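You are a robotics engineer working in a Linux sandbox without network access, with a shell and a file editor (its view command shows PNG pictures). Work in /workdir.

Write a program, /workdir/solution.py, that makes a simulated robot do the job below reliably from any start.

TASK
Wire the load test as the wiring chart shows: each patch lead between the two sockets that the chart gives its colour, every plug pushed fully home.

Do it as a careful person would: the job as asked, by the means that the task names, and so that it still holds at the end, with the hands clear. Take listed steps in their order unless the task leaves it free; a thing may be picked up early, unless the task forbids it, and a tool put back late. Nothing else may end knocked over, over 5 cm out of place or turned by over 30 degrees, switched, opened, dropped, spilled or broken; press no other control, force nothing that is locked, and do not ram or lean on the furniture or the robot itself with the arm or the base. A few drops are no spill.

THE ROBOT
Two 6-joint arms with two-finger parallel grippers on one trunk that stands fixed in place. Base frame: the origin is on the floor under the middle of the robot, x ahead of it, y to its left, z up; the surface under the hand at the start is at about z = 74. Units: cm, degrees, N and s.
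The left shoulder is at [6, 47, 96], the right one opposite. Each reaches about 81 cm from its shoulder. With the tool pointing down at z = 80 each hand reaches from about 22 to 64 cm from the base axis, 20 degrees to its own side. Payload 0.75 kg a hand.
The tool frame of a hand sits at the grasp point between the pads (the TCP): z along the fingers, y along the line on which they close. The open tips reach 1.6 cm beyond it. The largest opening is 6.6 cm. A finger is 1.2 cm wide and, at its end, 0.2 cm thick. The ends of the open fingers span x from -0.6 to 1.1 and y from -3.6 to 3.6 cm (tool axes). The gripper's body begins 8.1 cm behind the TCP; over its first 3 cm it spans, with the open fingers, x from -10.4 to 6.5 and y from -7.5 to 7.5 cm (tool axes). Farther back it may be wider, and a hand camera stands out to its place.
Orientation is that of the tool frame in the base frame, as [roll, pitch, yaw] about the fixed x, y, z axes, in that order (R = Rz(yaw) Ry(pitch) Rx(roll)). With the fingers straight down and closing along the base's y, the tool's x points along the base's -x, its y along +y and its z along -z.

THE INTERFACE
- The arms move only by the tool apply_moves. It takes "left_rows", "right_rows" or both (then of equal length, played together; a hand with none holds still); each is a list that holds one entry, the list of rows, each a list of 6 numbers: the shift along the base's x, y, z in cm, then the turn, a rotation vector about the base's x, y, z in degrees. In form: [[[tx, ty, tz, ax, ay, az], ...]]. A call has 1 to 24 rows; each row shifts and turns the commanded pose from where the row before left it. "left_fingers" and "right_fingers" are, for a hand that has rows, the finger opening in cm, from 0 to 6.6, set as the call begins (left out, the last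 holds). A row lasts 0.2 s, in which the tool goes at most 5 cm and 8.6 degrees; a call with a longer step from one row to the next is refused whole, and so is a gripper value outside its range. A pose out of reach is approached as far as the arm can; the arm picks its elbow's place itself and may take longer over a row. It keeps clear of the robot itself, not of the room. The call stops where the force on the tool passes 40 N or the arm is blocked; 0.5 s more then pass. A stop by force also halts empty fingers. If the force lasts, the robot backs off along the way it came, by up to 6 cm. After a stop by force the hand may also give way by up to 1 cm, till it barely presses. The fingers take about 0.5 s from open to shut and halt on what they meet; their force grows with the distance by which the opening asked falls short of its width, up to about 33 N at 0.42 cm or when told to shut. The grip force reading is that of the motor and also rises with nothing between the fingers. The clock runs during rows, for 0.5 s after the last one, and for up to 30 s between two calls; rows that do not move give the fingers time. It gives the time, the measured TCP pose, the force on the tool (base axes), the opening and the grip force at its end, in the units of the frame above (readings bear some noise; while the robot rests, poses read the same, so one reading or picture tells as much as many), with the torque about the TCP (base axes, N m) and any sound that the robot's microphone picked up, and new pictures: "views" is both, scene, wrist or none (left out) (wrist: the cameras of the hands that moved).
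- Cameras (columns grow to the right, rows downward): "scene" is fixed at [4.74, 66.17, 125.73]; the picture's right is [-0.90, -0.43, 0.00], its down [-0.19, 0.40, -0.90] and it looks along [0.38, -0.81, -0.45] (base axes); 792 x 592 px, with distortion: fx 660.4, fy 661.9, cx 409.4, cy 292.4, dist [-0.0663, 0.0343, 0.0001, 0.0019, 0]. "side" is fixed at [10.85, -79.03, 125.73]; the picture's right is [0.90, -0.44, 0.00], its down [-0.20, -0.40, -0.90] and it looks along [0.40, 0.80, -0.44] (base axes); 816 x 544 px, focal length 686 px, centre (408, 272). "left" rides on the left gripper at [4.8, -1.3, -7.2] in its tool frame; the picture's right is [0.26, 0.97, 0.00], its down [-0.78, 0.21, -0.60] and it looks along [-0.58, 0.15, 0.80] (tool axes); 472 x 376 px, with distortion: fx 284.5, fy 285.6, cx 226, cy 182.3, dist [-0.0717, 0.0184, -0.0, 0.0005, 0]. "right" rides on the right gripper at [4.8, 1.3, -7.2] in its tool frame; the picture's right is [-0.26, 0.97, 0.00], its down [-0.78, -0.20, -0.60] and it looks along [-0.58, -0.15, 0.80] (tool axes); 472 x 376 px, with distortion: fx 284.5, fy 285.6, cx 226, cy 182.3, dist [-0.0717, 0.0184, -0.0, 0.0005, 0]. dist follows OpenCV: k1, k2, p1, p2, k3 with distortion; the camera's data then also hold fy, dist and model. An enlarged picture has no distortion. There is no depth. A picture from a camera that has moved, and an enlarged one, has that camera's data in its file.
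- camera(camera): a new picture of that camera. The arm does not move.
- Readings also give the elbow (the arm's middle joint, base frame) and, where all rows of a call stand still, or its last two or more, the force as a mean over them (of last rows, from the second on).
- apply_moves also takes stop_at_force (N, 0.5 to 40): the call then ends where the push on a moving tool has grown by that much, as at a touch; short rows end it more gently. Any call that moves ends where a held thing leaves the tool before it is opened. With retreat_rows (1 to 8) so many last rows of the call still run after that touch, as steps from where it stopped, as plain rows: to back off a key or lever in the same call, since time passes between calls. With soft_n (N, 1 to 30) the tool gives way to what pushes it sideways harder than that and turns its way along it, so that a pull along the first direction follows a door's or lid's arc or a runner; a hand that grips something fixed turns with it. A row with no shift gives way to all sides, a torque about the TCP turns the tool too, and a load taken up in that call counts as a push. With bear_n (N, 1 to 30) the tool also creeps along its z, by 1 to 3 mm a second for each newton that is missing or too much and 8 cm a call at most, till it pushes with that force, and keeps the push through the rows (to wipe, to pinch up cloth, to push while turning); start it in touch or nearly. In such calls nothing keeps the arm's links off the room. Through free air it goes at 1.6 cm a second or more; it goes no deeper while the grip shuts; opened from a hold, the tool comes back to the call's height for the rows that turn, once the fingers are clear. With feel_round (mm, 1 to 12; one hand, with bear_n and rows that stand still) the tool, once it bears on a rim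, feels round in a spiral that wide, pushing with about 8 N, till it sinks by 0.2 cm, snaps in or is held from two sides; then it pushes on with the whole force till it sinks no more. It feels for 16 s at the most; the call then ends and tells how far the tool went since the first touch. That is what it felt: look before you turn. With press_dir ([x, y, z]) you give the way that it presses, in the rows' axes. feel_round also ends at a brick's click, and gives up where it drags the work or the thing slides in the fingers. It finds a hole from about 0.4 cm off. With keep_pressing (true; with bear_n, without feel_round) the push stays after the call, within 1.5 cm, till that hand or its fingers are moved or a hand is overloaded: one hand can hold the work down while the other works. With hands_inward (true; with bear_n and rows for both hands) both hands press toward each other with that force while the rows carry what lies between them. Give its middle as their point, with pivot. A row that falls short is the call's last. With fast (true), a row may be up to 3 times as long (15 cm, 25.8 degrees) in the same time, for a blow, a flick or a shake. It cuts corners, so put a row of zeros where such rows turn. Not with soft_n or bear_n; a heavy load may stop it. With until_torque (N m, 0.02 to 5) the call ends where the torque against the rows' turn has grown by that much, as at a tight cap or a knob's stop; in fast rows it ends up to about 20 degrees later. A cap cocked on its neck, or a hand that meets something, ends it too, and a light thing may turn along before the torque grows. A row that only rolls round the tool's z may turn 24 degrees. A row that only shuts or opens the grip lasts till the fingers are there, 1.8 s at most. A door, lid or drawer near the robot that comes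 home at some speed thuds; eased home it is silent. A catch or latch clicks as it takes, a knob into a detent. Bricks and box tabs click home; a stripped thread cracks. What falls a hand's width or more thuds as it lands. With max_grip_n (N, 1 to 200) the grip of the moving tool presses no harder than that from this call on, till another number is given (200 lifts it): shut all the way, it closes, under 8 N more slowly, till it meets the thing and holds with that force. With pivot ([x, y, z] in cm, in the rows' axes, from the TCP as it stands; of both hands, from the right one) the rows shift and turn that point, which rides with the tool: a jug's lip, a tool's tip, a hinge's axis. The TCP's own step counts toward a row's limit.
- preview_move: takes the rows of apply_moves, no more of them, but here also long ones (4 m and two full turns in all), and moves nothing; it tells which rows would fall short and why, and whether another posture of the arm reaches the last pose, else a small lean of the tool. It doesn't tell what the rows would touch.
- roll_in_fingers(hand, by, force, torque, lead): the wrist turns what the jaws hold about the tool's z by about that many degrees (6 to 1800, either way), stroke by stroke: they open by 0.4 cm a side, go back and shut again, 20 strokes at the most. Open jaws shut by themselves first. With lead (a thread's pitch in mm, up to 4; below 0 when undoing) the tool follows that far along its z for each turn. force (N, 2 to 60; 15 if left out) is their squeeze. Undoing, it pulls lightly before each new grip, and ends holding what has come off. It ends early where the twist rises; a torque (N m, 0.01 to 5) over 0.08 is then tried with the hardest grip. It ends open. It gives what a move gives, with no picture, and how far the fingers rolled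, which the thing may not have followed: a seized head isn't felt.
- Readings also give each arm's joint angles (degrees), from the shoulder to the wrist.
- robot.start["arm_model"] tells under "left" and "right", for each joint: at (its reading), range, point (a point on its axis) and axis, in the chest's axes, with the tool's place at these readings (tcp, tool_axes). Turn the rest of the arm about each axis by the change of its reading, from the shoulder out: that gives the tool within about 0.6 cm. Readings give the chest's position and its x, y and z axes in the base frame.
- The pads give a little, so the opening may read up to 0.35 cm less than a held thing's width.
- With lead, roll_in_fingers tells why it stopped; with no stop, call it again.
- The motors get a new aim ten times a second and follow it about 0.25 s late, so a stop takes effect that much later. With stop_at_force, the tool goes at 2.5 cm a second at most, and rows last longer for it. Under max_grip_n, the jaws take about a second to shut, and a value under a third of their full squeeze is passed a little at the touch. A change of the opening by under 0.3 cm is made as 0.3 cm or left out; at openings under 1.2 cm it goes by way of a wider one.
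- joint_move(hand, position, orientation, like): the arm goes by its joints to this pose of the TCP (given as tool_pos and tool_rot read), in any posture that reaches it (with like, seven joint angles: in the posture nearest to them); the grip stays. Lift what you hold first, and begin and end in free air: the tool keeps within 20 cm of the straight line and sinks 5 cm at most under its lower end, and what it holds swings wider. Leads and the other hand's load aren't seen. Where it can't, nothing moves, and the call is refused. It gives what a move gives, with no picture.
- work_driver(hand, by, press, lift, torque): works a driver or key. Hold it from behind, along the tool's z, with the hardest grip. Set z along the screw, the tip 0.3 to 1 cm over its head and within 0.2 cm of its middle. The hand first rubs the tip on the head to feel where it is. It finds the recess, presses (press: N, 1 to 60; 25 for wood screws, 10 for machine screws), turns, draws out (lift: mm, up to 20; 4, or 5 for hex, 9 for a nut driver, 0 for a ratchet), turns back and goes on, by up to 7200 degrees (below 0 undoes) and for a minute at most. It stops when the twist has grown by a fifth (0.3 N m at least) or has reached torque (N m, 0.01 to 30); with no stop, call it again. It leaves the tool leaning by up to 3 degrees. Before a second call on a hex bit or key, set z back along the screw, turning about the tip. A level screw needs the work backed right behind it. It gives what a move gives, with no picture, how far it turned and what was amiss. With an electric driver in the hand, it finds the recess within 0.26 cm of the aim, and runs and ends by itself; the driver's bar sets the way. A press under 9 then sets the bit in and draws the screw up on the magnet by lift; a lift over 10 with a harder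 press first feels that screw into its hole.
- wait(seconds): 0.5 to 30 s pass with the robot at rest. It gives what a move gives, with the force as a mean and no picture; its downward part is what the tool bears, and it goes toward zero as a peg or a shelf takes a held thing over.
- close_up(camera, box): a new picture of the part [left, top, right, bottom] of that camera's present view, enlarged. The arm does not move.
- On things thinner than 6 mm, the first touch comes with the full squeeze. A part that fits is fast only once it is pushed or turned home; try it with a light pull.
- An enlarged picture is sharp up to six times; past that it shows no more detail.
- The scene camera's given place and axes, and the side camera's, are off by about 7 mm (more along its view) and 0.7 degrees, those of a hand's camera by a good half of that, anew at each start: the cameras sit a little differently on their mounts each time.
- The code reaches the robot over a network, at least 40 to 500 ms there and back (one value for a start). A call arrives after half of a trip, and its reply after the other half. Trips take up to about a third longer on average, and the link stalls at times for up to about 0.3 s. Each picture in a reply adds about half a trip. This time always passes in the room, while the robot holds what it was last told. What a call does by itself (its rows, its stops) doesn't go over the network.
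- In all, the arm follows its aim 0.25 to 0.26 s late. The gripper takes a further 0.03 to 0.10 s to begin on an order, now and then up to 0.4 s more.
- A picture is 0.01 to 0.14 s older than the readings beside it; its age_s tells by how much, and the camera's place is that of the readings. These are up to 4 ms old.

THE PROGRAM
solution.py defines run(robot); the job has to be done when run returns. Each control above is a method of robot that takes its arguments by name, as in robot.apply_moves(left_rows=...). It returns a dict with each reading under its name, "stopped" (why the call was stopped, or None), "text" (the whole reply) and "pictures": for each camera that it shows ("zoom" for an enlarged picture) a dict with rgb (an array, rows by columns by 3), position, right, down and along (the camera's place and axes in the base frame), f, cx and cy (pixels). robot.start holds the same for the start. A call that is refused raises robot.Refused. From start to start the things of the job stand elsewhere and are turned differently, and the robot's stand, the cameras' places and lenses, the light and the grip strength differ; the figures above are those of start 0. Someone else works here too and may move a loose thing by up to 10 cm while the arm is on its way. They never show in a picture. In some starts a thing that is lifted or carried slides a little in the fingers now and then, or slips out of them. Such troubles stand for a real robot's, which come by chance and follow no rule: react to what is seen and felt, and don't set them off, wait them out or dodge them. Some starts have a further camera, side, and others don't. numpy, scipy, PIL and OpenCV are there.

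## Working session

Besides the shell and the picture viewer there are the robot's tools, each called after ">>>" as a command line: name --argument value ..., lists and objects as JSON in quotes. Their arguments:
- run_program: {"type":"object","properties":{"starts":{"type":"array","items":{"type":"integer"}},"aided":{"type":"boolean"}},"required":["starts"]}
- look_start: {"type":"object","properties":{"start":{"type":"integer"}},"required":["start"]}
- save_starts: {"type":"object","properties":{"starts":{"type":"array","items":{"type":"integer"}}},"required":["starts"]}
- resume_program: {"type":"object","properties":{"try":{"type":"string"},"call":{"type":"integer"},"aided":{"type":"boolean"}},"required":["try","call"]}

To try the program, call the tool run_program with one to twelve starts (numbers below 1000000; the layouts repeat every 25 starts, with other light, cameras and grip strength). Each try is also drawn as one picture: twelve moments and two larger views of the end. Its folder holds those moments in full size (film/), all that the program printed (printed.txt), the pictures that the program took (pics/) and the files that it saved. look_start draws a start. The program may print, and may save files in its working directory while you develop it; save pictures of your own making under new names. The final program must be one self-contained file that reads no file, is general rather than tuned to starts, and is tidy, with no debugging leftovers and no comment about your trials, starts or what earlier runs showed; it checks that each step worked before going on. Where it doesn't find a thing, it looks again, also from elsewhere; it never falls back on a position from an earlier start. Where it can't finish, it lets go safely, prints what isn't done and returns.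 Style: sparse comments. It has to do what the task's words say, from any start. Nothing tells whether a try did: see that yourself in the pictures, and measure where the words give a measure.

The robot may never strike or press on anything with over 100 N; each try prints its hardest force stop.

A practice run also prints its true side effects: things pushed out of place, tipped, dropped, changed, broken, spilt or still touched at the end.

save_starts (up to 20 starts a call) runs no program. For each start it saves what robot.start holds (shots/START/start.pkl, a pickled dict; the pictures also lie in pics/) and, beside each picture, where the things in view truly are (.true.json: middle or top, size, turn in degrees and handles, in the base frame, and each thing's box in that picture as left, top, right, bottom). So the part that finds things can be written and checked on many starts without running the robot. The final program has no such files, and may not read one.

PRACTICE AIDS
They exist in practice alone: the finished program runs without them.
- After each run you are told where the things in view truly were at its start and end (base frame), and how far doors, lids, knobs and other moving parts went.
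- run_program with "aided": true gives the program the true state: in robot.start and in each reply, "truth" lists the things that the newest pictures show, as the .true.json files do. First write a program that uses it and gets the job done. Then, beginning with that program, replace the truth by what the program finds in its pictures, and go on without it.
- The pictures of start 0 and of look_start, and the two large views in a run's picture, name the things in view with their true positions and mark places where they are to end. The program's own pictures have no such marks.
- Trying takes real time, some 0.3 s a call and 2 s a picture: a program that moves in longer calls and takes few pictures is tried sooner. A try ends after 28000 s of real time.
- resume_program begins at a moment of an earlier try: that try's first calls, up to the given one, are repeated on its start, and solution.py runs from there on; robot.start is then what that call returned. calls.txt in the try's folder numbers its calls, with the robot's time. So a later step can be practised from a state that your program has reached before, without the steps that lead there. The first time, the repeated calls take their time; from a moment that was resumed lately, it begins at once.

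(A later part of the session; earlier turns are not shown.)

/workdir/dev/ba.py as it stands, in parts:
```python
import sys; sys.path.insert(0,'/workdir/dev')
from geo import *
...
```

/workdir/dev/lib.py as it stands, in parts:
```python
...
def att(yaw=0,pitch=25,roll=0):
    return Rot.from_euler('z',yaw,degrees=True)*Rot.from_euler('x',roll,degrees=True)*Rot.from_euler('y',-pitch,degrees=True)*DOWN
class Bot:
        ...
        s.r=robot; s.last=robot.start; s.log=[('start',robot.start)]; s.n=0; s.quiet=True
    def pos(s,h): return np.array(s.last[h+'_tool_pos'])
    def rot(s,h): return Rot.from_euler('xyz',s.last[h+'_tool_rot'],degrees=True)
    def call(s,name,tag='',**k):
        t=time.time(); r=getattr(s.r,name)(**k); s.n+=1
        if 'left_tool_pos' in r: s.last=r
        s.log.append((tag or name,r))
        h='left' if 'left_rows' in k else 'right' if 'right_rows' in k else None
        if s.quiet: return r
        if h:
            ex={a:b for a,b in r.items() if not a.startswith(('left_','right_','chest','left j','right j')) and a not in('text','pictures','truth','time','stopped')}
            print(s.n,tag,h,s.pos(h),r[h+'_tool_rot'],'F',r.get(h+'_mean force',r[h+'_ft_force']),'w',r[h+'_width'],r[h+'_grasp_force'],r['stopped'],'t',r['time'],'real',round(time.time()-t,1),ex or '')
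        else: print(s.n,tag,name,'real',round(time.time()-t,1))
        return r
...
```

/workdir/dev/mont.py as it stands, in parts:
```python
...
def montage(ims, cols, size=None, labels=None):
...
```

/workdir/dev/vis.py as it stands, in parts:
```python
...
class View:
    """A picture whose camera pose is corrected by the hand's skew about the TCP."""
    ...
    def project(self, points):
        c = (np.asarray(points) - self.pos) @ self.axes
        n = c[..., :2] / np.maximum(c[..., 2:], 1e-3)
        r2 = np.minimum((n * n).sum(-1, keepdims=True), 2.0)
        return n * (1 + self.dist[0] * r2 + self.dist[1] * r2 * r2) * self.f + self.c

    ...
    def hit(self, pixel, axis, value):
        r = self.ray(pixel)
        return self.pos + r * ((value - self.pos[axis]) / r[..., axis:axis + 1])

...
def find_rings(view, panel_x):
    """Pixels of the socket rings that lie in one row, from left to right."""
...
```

```bash
cd /workdir; cat > /tmp/t5.py <<'E'
import sys; sys.path.insert(0,'/workdir/dev')
from vis import *; import pickle
import matplotlib; matplotlib.use('Agg'); import matplotlib.pyplot as plt
np.set_printoptions(precision=2,suppress=True,linewidth=170)
fig,ax=plt.subplots(3,6,figsize=(18,9)); h='left'
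for n,s in enumerate((2,3,6)):
    L=pickle.load(open(f'/workdir/runs/014_start{s}/log.pkl','rb')); C=pickle.load(open(f'/workdir/runs/014_start{s}/c.pkl','rb'))
    for half in(0,1):
        c=C[half*31:half*31+31]; U=np.cumsum([x[1] for x in c],0); Q=np.array([x[2] for x in c]); U-=U[1]; Q0=Q[1].copy(); Q=Q-Q0
        for j in range(6):
            ax[n,j].plot(U[1:20,j],Q[1:20,j],'.-',c='br'[half]); ax[n,j].plot(U[20:25,j],Q[20:25,j],'x',c='br'[half]); ax[n,j].grid(True)
        X0=None; out=[]
        for k,x in enumerate(c):
            r=L[x[3]][1]
            if h not in r['pictures']: continue
            v=View(r['pictures'][h],r[h+'_tool_pos'],Rot.from_euler('xyz',r[h+'_tool_rot'],degrees=True))
            p=find_rings(v,51.6)
            if len(p)==0: continue
            X=v.hit(p,0,51.6)
            if X0 is None: X0=X[np.argmin(abs(X[:,1]-r[h+'_tool_pos'][1]))]
            out.append((X[np.argmin(abs(X[:,1]-X0[1]))]-X0)[1:])
        out=np.array(out); print(s,half,'ring drift y',out[:,0].min().round(2),out[:,0].max().round(2),'z',out[:,1].min().round(2),out[:,1].max().round(2)) if len(out) else 0
        P=np.array([L[x[3]][1][h+'_tool_pos'] for x in c])
        print('  back',np.diff(P[25:],axis=0).round(2).tolist())
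plt.tight_layout(); plt.savefig('/workdir/v/a.png',dpi=80)
E
python3 /tmp/t5.py
```

```text
Traceback (most recent call last):
  File "/tmp/t5.py", line 3, in <module>
    import matplotlib; matplotlib.use('Agg'); import matplotlib.pyplot as plt
    ^^^^^^^^^^^^^^^^^
ModuleNotFoundError: No module named 'matplotlib'
```

```bash
cd /workdir; cat > dev/plot.py <<'E'
import numpy as np, cv2
def panel(curves,size=(300,240),title=''):
    im=np.full((size[1],size[0],3),255,np.uint8); A=np.vstack([np.c_[c[0],c[1]] for c in curves]); lo,hi=A.min(0),A.max(0); sp=np.maximum(hi-lo,1e-6)
    f=lambda x,y:(int(15+(x-lo[0])/sp[0]*(size[0]-30)),int(size[1]-20-(y-lo[1])/sp[1]*(size[1]-45)))
    for x,y,col,line in curves:
        P=[f(a,b) for a,b in zip(x,y)]
        for k,p in enumerate(P):
            cv2.circle(im,p,2 if line else 4,col,-1 if line else 1)
            if line and k: cv2.line(im,P[k-1],p,col,1,cv2.LINE_AA)
    cv2.putText(im,f'{title} x {lo[0]:.2f}..{hi[0]:.2f} y {lo[1]:.2f}..{hi[1]:.2f}',(3,12),0,.4,(0,0,0),1,cv2.LINE_AA); cv2.rectangle(im,(0,0),(size[0]-1,size[1]-1),(180,)*3)
    return im
E
python3 - <<'E'
s=open('/tmp/t5.py').read()
s=s.replace("import matplotlib; matplotlib.use('Agg'); import matplotlib.pyplot as plt","from plot import panel; from mont import montage; G={}")
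s=s.replace("fig,ax=plt.subplots(3,6,figsize=(18,9)); ","")
s=s.replace("ax[n,j].plot(U[1:20,j],Q[1:20,j],'.-',c='br'[half]); ax[n,j].plot(U[20:25,j],Q[20:25,j],'x',c='br'[half]); ax[n,j].grid(True)","col=[(255,0,0),(0,0,255)][half]; G.setdefault((n,j),[]).extend([(U[1:20,j],Q[1:20,j],col,1),(U[20:25,j],Q[20:25,j],col,0)])")
s=s.replace("plt.tight_layout(); plt.savefig('/workdir/v/a.png',dpi=80)","cv2.imwrite('/workdir/v/a.png',montage([panel(G[k],title=str(k)) for k in sorted(G)],6))")
open('/tmp/t5.py','w').write(s)
E
python3 /tmp/t5.py
```

```text
2 0 ring drift y -0.04 0.07 z -0.06 0.13
  back [[-0.03, 0.0, 0.04], [-0.03, 0.15, -0.04], [0.04, -0.13, 0.12], [0.19, -0.09, -0.23], [-0.21, 0.01, 0.12]]
2 1 ring drift y -0.05 0.06 z -0.05 0.25
  back [[0.03, -0.08, 0.0], [-0.04, 0.28, 0.0], [0.06, -0.04, 0.1], [0.19, -0.15, -0.2], [-0.13, 0.04, 0.15]]
3 0 ring drift y -0.02 0.03 z -0.03 0.02
  back [[0.1, -0.13, -0.09], [-0.02, 0.18, 0.0], [-0.13, -0.07, 0.15], [0.18, -0.22, -0.22], [-0.22, 0.08, 0.11]]
3 1 ring drift y -0.02 0.01 z -0.05 0.09
  back [[-0.06, -0.09, 0.05], [-0.07, 0.24, -0.07], [0.14, -0.18, 0.02], [0.1, -0.06, -0.16], [-0.19, 0.08, 0.2]]
6 0 ring drift y -0.05 0.04 z -0.08 0.05
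  back [[-0.06, -0.1, 0.02], [-0.06, 0.32, -0.04], [0.1, -0.11, 0.16], [0.1, -0.17, -0.25], [-0.08, 0.07, 0.17]]
6 1 ring drift y -0.02 0.04 z -0.12 0.03
  back [[-0.07, -0.04, -0.07], [-0.1, 0.27, 0.02], [0.03, -0.08, 0.16], [0.18, -0.15, -0.16], [-0.15, 0.17, -0.01]]
```

View /workdir/v/a.png

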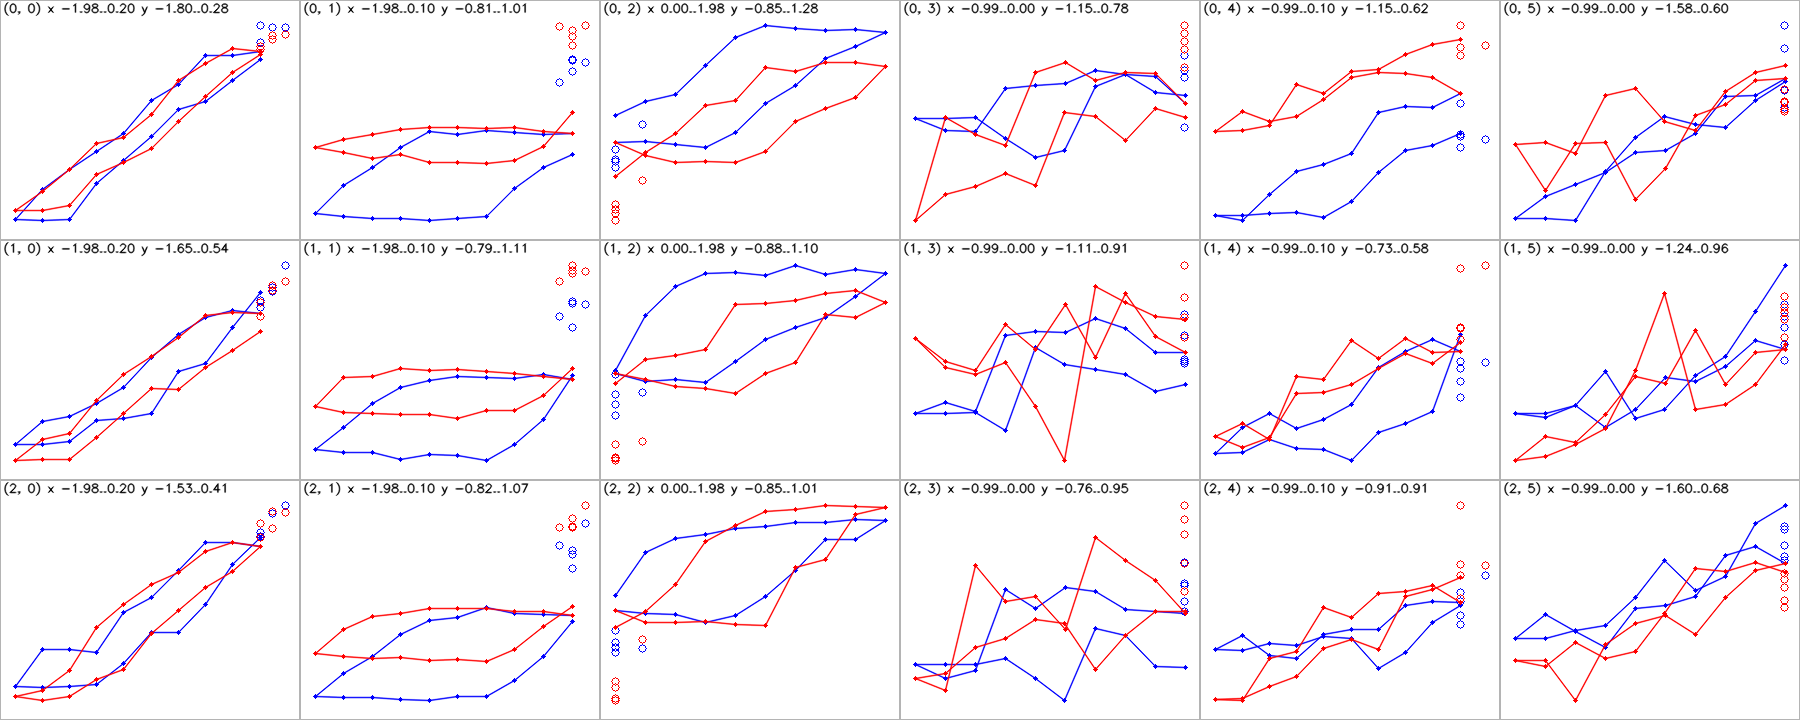

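```bash
cd /workdir; cat > /tmp/t6.py <<'E'
import pickle,numpy as np
np.set_printoptions(precision=2,suppress=True,linewidth=170)
s=3;h='left'
L=pickle.load(open(f'/workdir/runs/014_start{s}/log.pkl','rb')); C=pickle.load(open(f'/workdir/runs/014_start{s}/c.pkl','rb'))
for x in C[32:62]:
    r=L[x[3]][1]; print(x[0],r[h+'_joint angles'],r[h+'_tool_pos'],r[h+'_tool_rot'],r.get(h+'_mean force'))
E
python3 /tmp/t6.py
```

```text
pre [54.6, 38.1, 0.0, 84.7, -19.0, 28.1, 72.9] [42.34, 1.2, 82.64] [-157.9, 23.2, -171.6] [-4.36, 6.53, 1.66]
dn [54.6, 38.2, 0.0, 84.7, -18.9, 28.1, 72.9] [42.33, 1.16, 82.64] [-157.8, 23.1, -171.5] [-3.35, 4.5, 1.38]
dn [54.6, 38.2, 0.0, 84.6, -18.5, 28.1, 72.6] [42.31, 1.15, 82.63] [-157.8, 22.9, -171.5] [-2.87, 2.6, 0.36]
dn [54.3, 38.2, 0.0, 84.6, -19.2, 28.0, 73.2] [42.61, 1.3, 82.67] [-157.7, 23.2, -171.1] [0.0, -0.49, 0.5]
dn [54.1, 38.2, 0.0, 84.6, -18.6, 28.1, 72.6] [42.71, 1.42, 82.64] [-157.8, 23.0, -171.1] [-0.19, -0.97, -0.62]
dn [53.9, 38.2, 0.0, 84.8, -19.0, 27.9, 72.5] [42.89, 1.6, 82.58] [-157.9, 23.3, -171.2] [3.43, -4.95, -0.9]
dn [53.6, 38.1, 0.0, 85.0, -18.9, 27.8, 72.2] [43.04, 1.83, 82.48] [-158.1, 23.2, -171.2] [3.47, -5.81, -1.63]
dn [53.3, 38.1, 0.0, 85.4, -19.4, 27.4, 72.1] [43.28, 2.19, 82.35] [-158.4, 23.6, -171.6] [4.64, -6.92, -2.36]
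dn [53.2, 38.1, 0.0, 85.4, -19.3, 27.4, 72.1] [43.32, 2.24, 82.36] [-158.4, 23.5, -171.4] [3.84, -6.33, -3.53]
dn [53.0, 37.8, 0.0, 85.5, -19.0, 27.4, 71.7] [43.46, 2.37, 82.55] [-158.2, 23.5, -171.2] [3.94, -7.12, -3.3]
up [52.9, 37.8, 0.0, 85.6, -19.2, 27.4, 71.7] [43.47, 2.41, 82.56] [-158.3, 23.7, -171.4] [4.56, -5.8, -2.79]
up [53.0, 37.7, 0.0, 85.6, -19.4, 27.4, 72.0] [43.49, 2.42, 82.58] [-158.3, 23.7, -171.3] [2.24, -2.01, -1.67]
up [53.2, 37.7, 0.0, 85.6, -19.4, 27.7, 72.3] [43.27, 2.3, 82.58] [-158.4, 23.5, -171.3] [-1.0, 2.03, -1.59]
up [53.5, 37.7, 0.0, 85.6, -19.7, 27.7, 72.8] [43.14, 2.15, 82.62] [-158.3, 23.6, -171.2] [-1.61, 2.9, -0.2]
up [53.7, 37.7, 0.0, 85.5, -20.1, 27.7, 73.4] [43.0, 2.01, 82.68] [-158.2, 23.7, -171.0] [-2.26, 4.72, 0.44]
up [53.7, 37.7, 0.0, 85.1, -18.4, 27.9, 72.2] [42.89, 1.72, 82.79] [-157.7, 23.0, -170.9] [-4.26, 6.48, 0.62]
up [54.0, 37.7, 0.0, 85.0, -18.5, 27.9, 72.2] [42.73, 1.58, 82.81] [-157.8, 23.1, -171.2] [-3.85, 6.44, 1.06]
up [54.2, 37.9, 0.0, 84.9, -18.8, 28.0, 72.6] [42.6, 1.45, 82.71] [-157.8, 23.1, -171.3] [-4.12, 6.67, 1.64]
up [54.4, 38.2, 0.0, 84.7, -18.8, 28.0, 73.1] [42.47, 1.3, 82.57] [-157.8, 22.9, -171.1] [-3.64, 6.48, 1.38]
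deg [54.6, 39.1, 0.0, 84.1, -18.8, 28.2, 73.4] [42.4, 1.11, 81.96] [-158.1, 22.6, -171.1] [0.02, 0.2, -0.58]
deg [54.9, 39.2, 0.0, 84.0, -19.0, 28.5, 73.5] [42.12, 0.94, 81.94] [-158.4, 22.6, -171.4] [0.16, -0.62, -0.89]
deg [54.8, 39.1, 0.0, 84.0, -19.0, 28.1, 73.4] [42.25, 0.87, 82.07] [-158.0, 22.8, -171.4] [0.62, -1.44, -0.08]
deg [54.9, 39.0, 0.0, 84.1, -18.2, 28.6, 73.1] [42.01, 0.97, 81.97] [-158.3, 22.2, -171.3] [-0.98, 1.17, -1.45]
deg [54.7, 39.1, 0.0, 83.9, -18.5, 28.1, 73.3] [42.31, 0.89, 82.09] [-157.7, 22.5, -170.9] [0.73, -1.73, -0.96]
back [54.8, 38.3, 0.0, 84.6, -18.5, 27.9, 73.3] [42.12, 0.96, 82.55] [-157.4, 22.6, -171.0] [-5.12, 6.31, 1.48]
back [54.9, 38.3, 0.0, 84.5, -18.5, 28.1, 73.3] [42.06, 0.87, 82.6] [-157.4, 22.6, -171.0] [-4.76, 5.84, 1.37]
back [54.8, 37.9, 0.0, 85.3, -18.7, 27.6, 73.5] [41.99, 1.11, 82.53] [-157.4, 22.6, -171.0] [-4.61, 6.2, 1.17]
back [54.9, 38.3, 0.0, 84.5, -18.8, 28.1, 73.4] [42.13, 0.93, 82.55] [-157.6, 22.8, -171.2] [-4.58, 6.1, 1.33]
back [54.8, 38.7, 0.0, 84.2, -18.9, 28.0, 73.5] [42.23, 0.87, 82.39] [-157.6, 22.8, -171.1] [-4.97, 6.42, 1.15]
back [54.9, 38.2, 0.0, 84.6, -19.0, 28.1, 73.7] [42.04, 0.95, 82.59] [-157.6, 22.8, -171.1] [-5.0, 6.57, 1.19]
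```

```bash
cd /workdir; cat > /tmp/t7.py <<'E'
import sys; sys.path.insert(0,'/workdir/dev')
from lib import *; from kin import *
st=pickle.load(open('/workdir/shots/0/start.pkl','rb')); m=st['arm_model']['left']
for k in m: print(k,np.array(m[k]).tolist())
print(st['arm_model']['right']['point'],st['arm_model']['right']['axis'],st['arm_model']['right']['at'])
K=Kin(st,'left'); W=K.P[4]; loc=K.R0.T@(W-K.tcp); print('wrist in tool',loc)
def info(p,R):
    R=R.as_matrix(); w=p+R@loc; d=w-K.P[1]; r=np.hypot(*d[:2]); L=np.linalg.norm(d)
    l1=np.linalg.norm(K.P[2]-K.P[1]); l2=np.linalg.norm(W-K.P[2])
    if L>l1+l2-1.5: return '   -'
    el=np.arctan2(d[2],r)-np.arccos((L*L+l2*l2-l1*l1)/(2*L*l2)); f=np.r_[d[:2]/r*np.cos(el),np.sin(el)]
    return '%4d'%np.degrees(np.arccos(f@R[:,2]))
for x in(28,38,47):
  print('x',x,'heading -120..120 step 20')
  for y in(40,30,20,10,0,-8):
    print('%4d'%y,''.join(info(np.array([x,y,76.]),att(a,25)) for a in range(-120,121,20)))
print('insert roll 0,-10,-20,-30')
for y in(32,25,20,15,10,5,0,-5,-10): print(y,''.join(info(np.array([49.8,y,79.3]),att(0,25,-r)) for r in(0,10,20,30)))
E
python3 /tmp/t7.py
```

```text
at [52.99, 22.24, 0.0, 67.39, 0.04, 91.72, 52.73]
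range [[-175.0, 175.0], [-104.0, 70.0], [0.0, 0.0], [2.0, 178.0], [-175.0, 175.0], [-105.0, 126.0], [-175.0, 175.0]]
point [[6.0, 47.0, -4.8], [6.0, 47.0, 0.0], [6.0, 47.0, 0.0], [16.15, 33.53, 25.51], [28.19, 17.56, 25.64], [34.21, 9.57, 25.71], [34.06, 9.77, 15.23]]
axis [[0.0, 0.0, -1.0], [0.7986, 0.6019, 0.0], [0.0, 0.0, 0.0], [0.7986, 0.6019, 0.0], [-0.6019, 0.7985, -0.0064], [0.7986, 0.6019, -0.0007], [0.0148, -0.0184, 0.9997]]
slides [False, False, False, False, False, False, False]
tcp [33.92, 9.94, 5.74]
tool_axes [[-0.9999, 0.0037, 0.0141], [0.004, 0.9998, 0.0183], [-0.014, 0.0184, -0.9997]]
[[6.0, -47.0, -4.81], [6.0, -47.0, 0.0], [6.0, -47.0, 0.0], [12.41, -41.65, 29.42], [27.74, -28.85, 30.58], [35.41, -22.46, 31.15], [35.22, -22.6, 20.68]] [[0.0, 0.0, 1.0], [-0.6408, 0.7677, 0.0], [0.0, 0.0, 0.0], [-0.6408, 0.7677, 0.0], [0.7665, 0.6397, 0.0577], [-0.6408, 0.7677, 0.0015], [-0.018, -0.0131, -0.9998]] [39.85, 4.62, 0.0, 82.08, 0.08, 94.58, 39.65]
wrist in tool [ -0.01  -0.   -19.98]
x 28 heading -120..120 step 20
  40   39  33  26  21  20  20  20  21  25  31  37  43  48
  30   35  28  20  15  13  14  19  26  34  41  48  53  56
  20   34  25  15   6   6  15  25  35  45  53  60  64  67
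  10   36  25  13   6  13  24  35  47  57  66  74  79  80
   0   42  30  20  18  25  36  48  61  74  86  96   -   -
  -8   51  39  31  30  37  49  63   -   -   -   -   -   -
x 38 heading -120..120 step 20
  40   49  41  32  23  14   7   8  16  25  35  43  51  57
  30   46  37  27  16   6   4  14  25  35  45  53  61  66
  20   46  35  23  12   4  12  24  35  46  56  65  72  77
  10   48  36  24  15  15  23  35  47  59  71  81  89  93
   0   55  42  31  25  28  37  50  64  79   -   -   -   -
  -8    -  53  42  38  42  53   -   -   -   -   -   -   -
x 47 heading -120..120 step 20
  40   61  51  40  29  18   7   7  17  29  40  51  60  68
  30   58  47  36  24  13   7  15  27  39  50  61  70  77
  20   58  46  34  22  14  16  26  38  50  62  73  83  90
  10   62  48  36  26  22  28  38  51  65  80   -   -   -
   0    -  58  44  36  36  43  56   -   -   -   -   -   -
  -8    -   -   -   -   -   -   -   -   -   -   -   -   -
insert roll 0,-10,-20,-30
32   19  12  13  22
25   26  16  10  16
20   31  20  11  12
15   37  25  14   9
10   44  31  19   9
5   52  38  25  13
0   63  47  32  19
-5    -   -  42  27
-10    -   -   -   -
```

```bash
cd /workdir; cat > /tmp/t8.py <<'E'
import sys; sys.path.insert(0,'/workdir/dev')
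from vis import *; import pickle,json
from mont import montage
np.set_printoptions(precision=2,suppress=True,linewidth=170)
D={}; ims=[]
for s in range(25):
    st=pickle.load(open(f'/workdir/shots/{s}/start.pkl','rb'))
    for h in('left','right'):
        v=View(st['pictures'][h],st[h+'_tool_pos'],Rot.from_euler('xyz',st[h+'_tool_rot'],degrees=True))
        top=v.rgb[:90].reshape(-1,3).astype(float); w=top[(top[:,0]>top[:,2]*1.1)&(top[:,0]<top[:,2]*2.2)]; tab=np.median(w,0); D.setdefault('table',[]).append(tab)
        D.setdefault('finger',[]).append(v.rgb[200:220,10:30].reshape(-1,3).mean(0)/tab)
        for t in json.load(open(f'/workdir/shots/{s}/pics/000_{h}.true.json'))['things']:
            b=t.get('box')
            if b and 'plug' in t['name'] and b[0]>3 and b[1]>3 and b[2]<468 and b[3]<100:
                u,w=(b[0]+b[2])//2,(b[1]+b[3])//2; D.setdefault(t['name'].split()[0],[]).append(v.rgb[w-1:w+2,u-1:u+2].reshape(-1,3).mean(0)/tab)
        ims.append(v.rgb[:150,:,::-1])
for k,x in D.items():
    x=np.array(x); print(k,len(x),np.percentile(x,[5,50,95],axis=0).T.round(2).tolist())
cv2.imwrite('/workdir/v/a.png',montage(ims[:48],6,(316,100)))
E
python3 /tmp/t8.py
```

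```text
table 50 [[142.8, 190.0, 218.85], [134.35, 167.0, 190.2], [107.0, 128.5, 147.75]]
finger 50 [[0.05, 0.15, 0.94], [0.05, 0.17, 0.95], [0.07, 0.19, 0.91]]
yellow 9 [[1.19, 1.22, 1.23], [1.19, 1.22, 1.25], [0.4, 0.43, 0.48]]
red 19 [[0.91, 1.04, 1.09], [0.28, 0.38, 0.45], [0.3, 0.44, 0.53]]
green 42 [[0.25, 0.32, 0.37], [0.83, 0.94, 1.0], [0.65, 0.76, 0.83]]
black 19 [[0.23, 0.29, 0.36], [0.26, 0.33, 0.41], [0.34, 0.43, 0.54]]
blue 5 [[0.25, 0.33, 0.34], [0.58, 0.64, 0.64], [1.45, 1.49, 1.53]]
```

View /workdir/v/a.png

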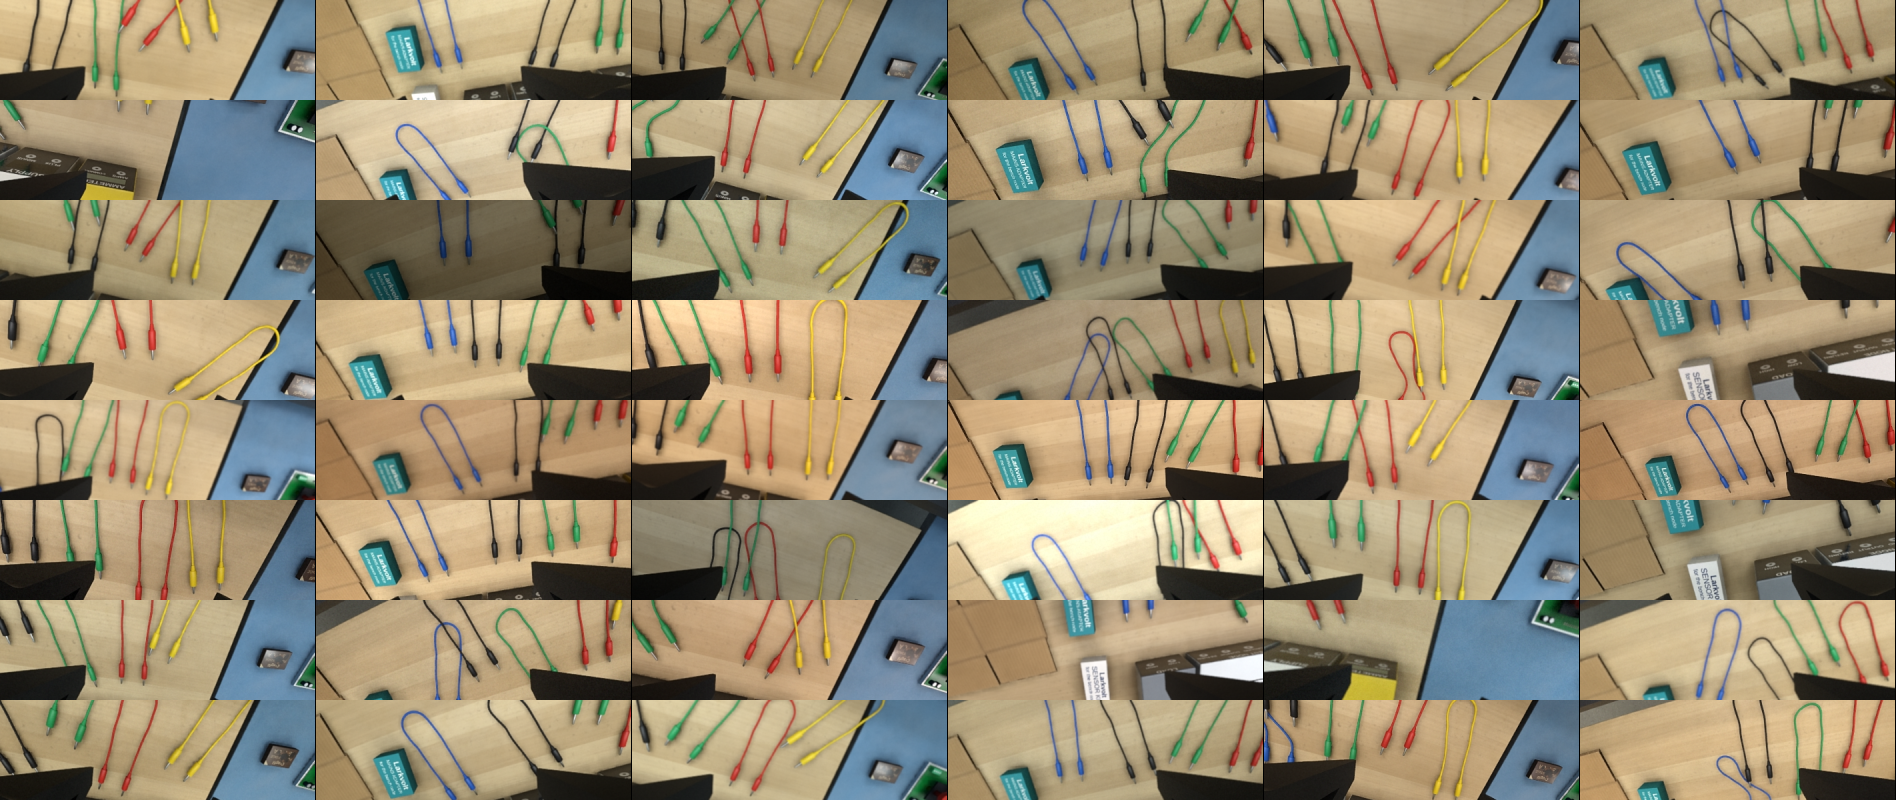

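```bash
cd /workdir; cat > /tmp/t9.py <<'E'
import sys; sys.path.insert(0,'/workdir/dev')
from vis import *; import pickle,json
from mont import montage
np.set_printoptions(precision=2,suppress=True,linewidth=170)
ims=[]
for s,h in((3,'left'),(4,'right')):
    L=pickle.load(open(f'/workdir/runs/013_start{s}/log.pkl','rb'))
    R=[(t,r) for t,r in L if t in('A','B','C','D','T','F') and h in r['pictures']]
    mx=np.max([r['pictures'][h]['rgb'] for t,r in R if t!='F'],0)
    for im,r in((mx,R[0][1]),(R[-2][1]['pictures'][h]['rgb'],R[-2][1]),(R[-1][1]['pictures'][h]['rgb'],R[-1][1])):
        rot=Rot.from_euler('xyz',r[h+'_tool_rot'],degrees=True); p=np.array(r[h+'_tool_pos']); v=View(r['pictures'][h],p,rot); w=r[h+'_width']/2
        im=(255*(im/255.)**.5).astype(np.uint8)[...,::-1]; im=cv2.resize(im,None,fx=1.35,fy=1.35)
        for sg in(1,-1):
            for P,c in(([[.6,0,1.6],[.6,0,-4]],(0,0,255)),([[-.6,0,1.6],[-.6,0,-4]],(0,255,0)),([[.6,.2,1.6],[.6,3,-3]],(255,0,0)),([[.6,0,1.6],[-.6,0,1.6]],(0,255,255))):
                P=np.array(P,float); P[:,1]=sg*(P[:,1]+w); U=v.project(p+rot.apply(np.linspace(P[0],P[1],8)))*1.35
                for u in U: cv2.circle(im,(int(u[0]),int(u[1])),2,c,-1)
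        ims.append(im)
cv2.imwrite('/workdir/v/a.png',montage(ims,3))
E
python3 /tmp/t9.py
```

```text
(no output)
```

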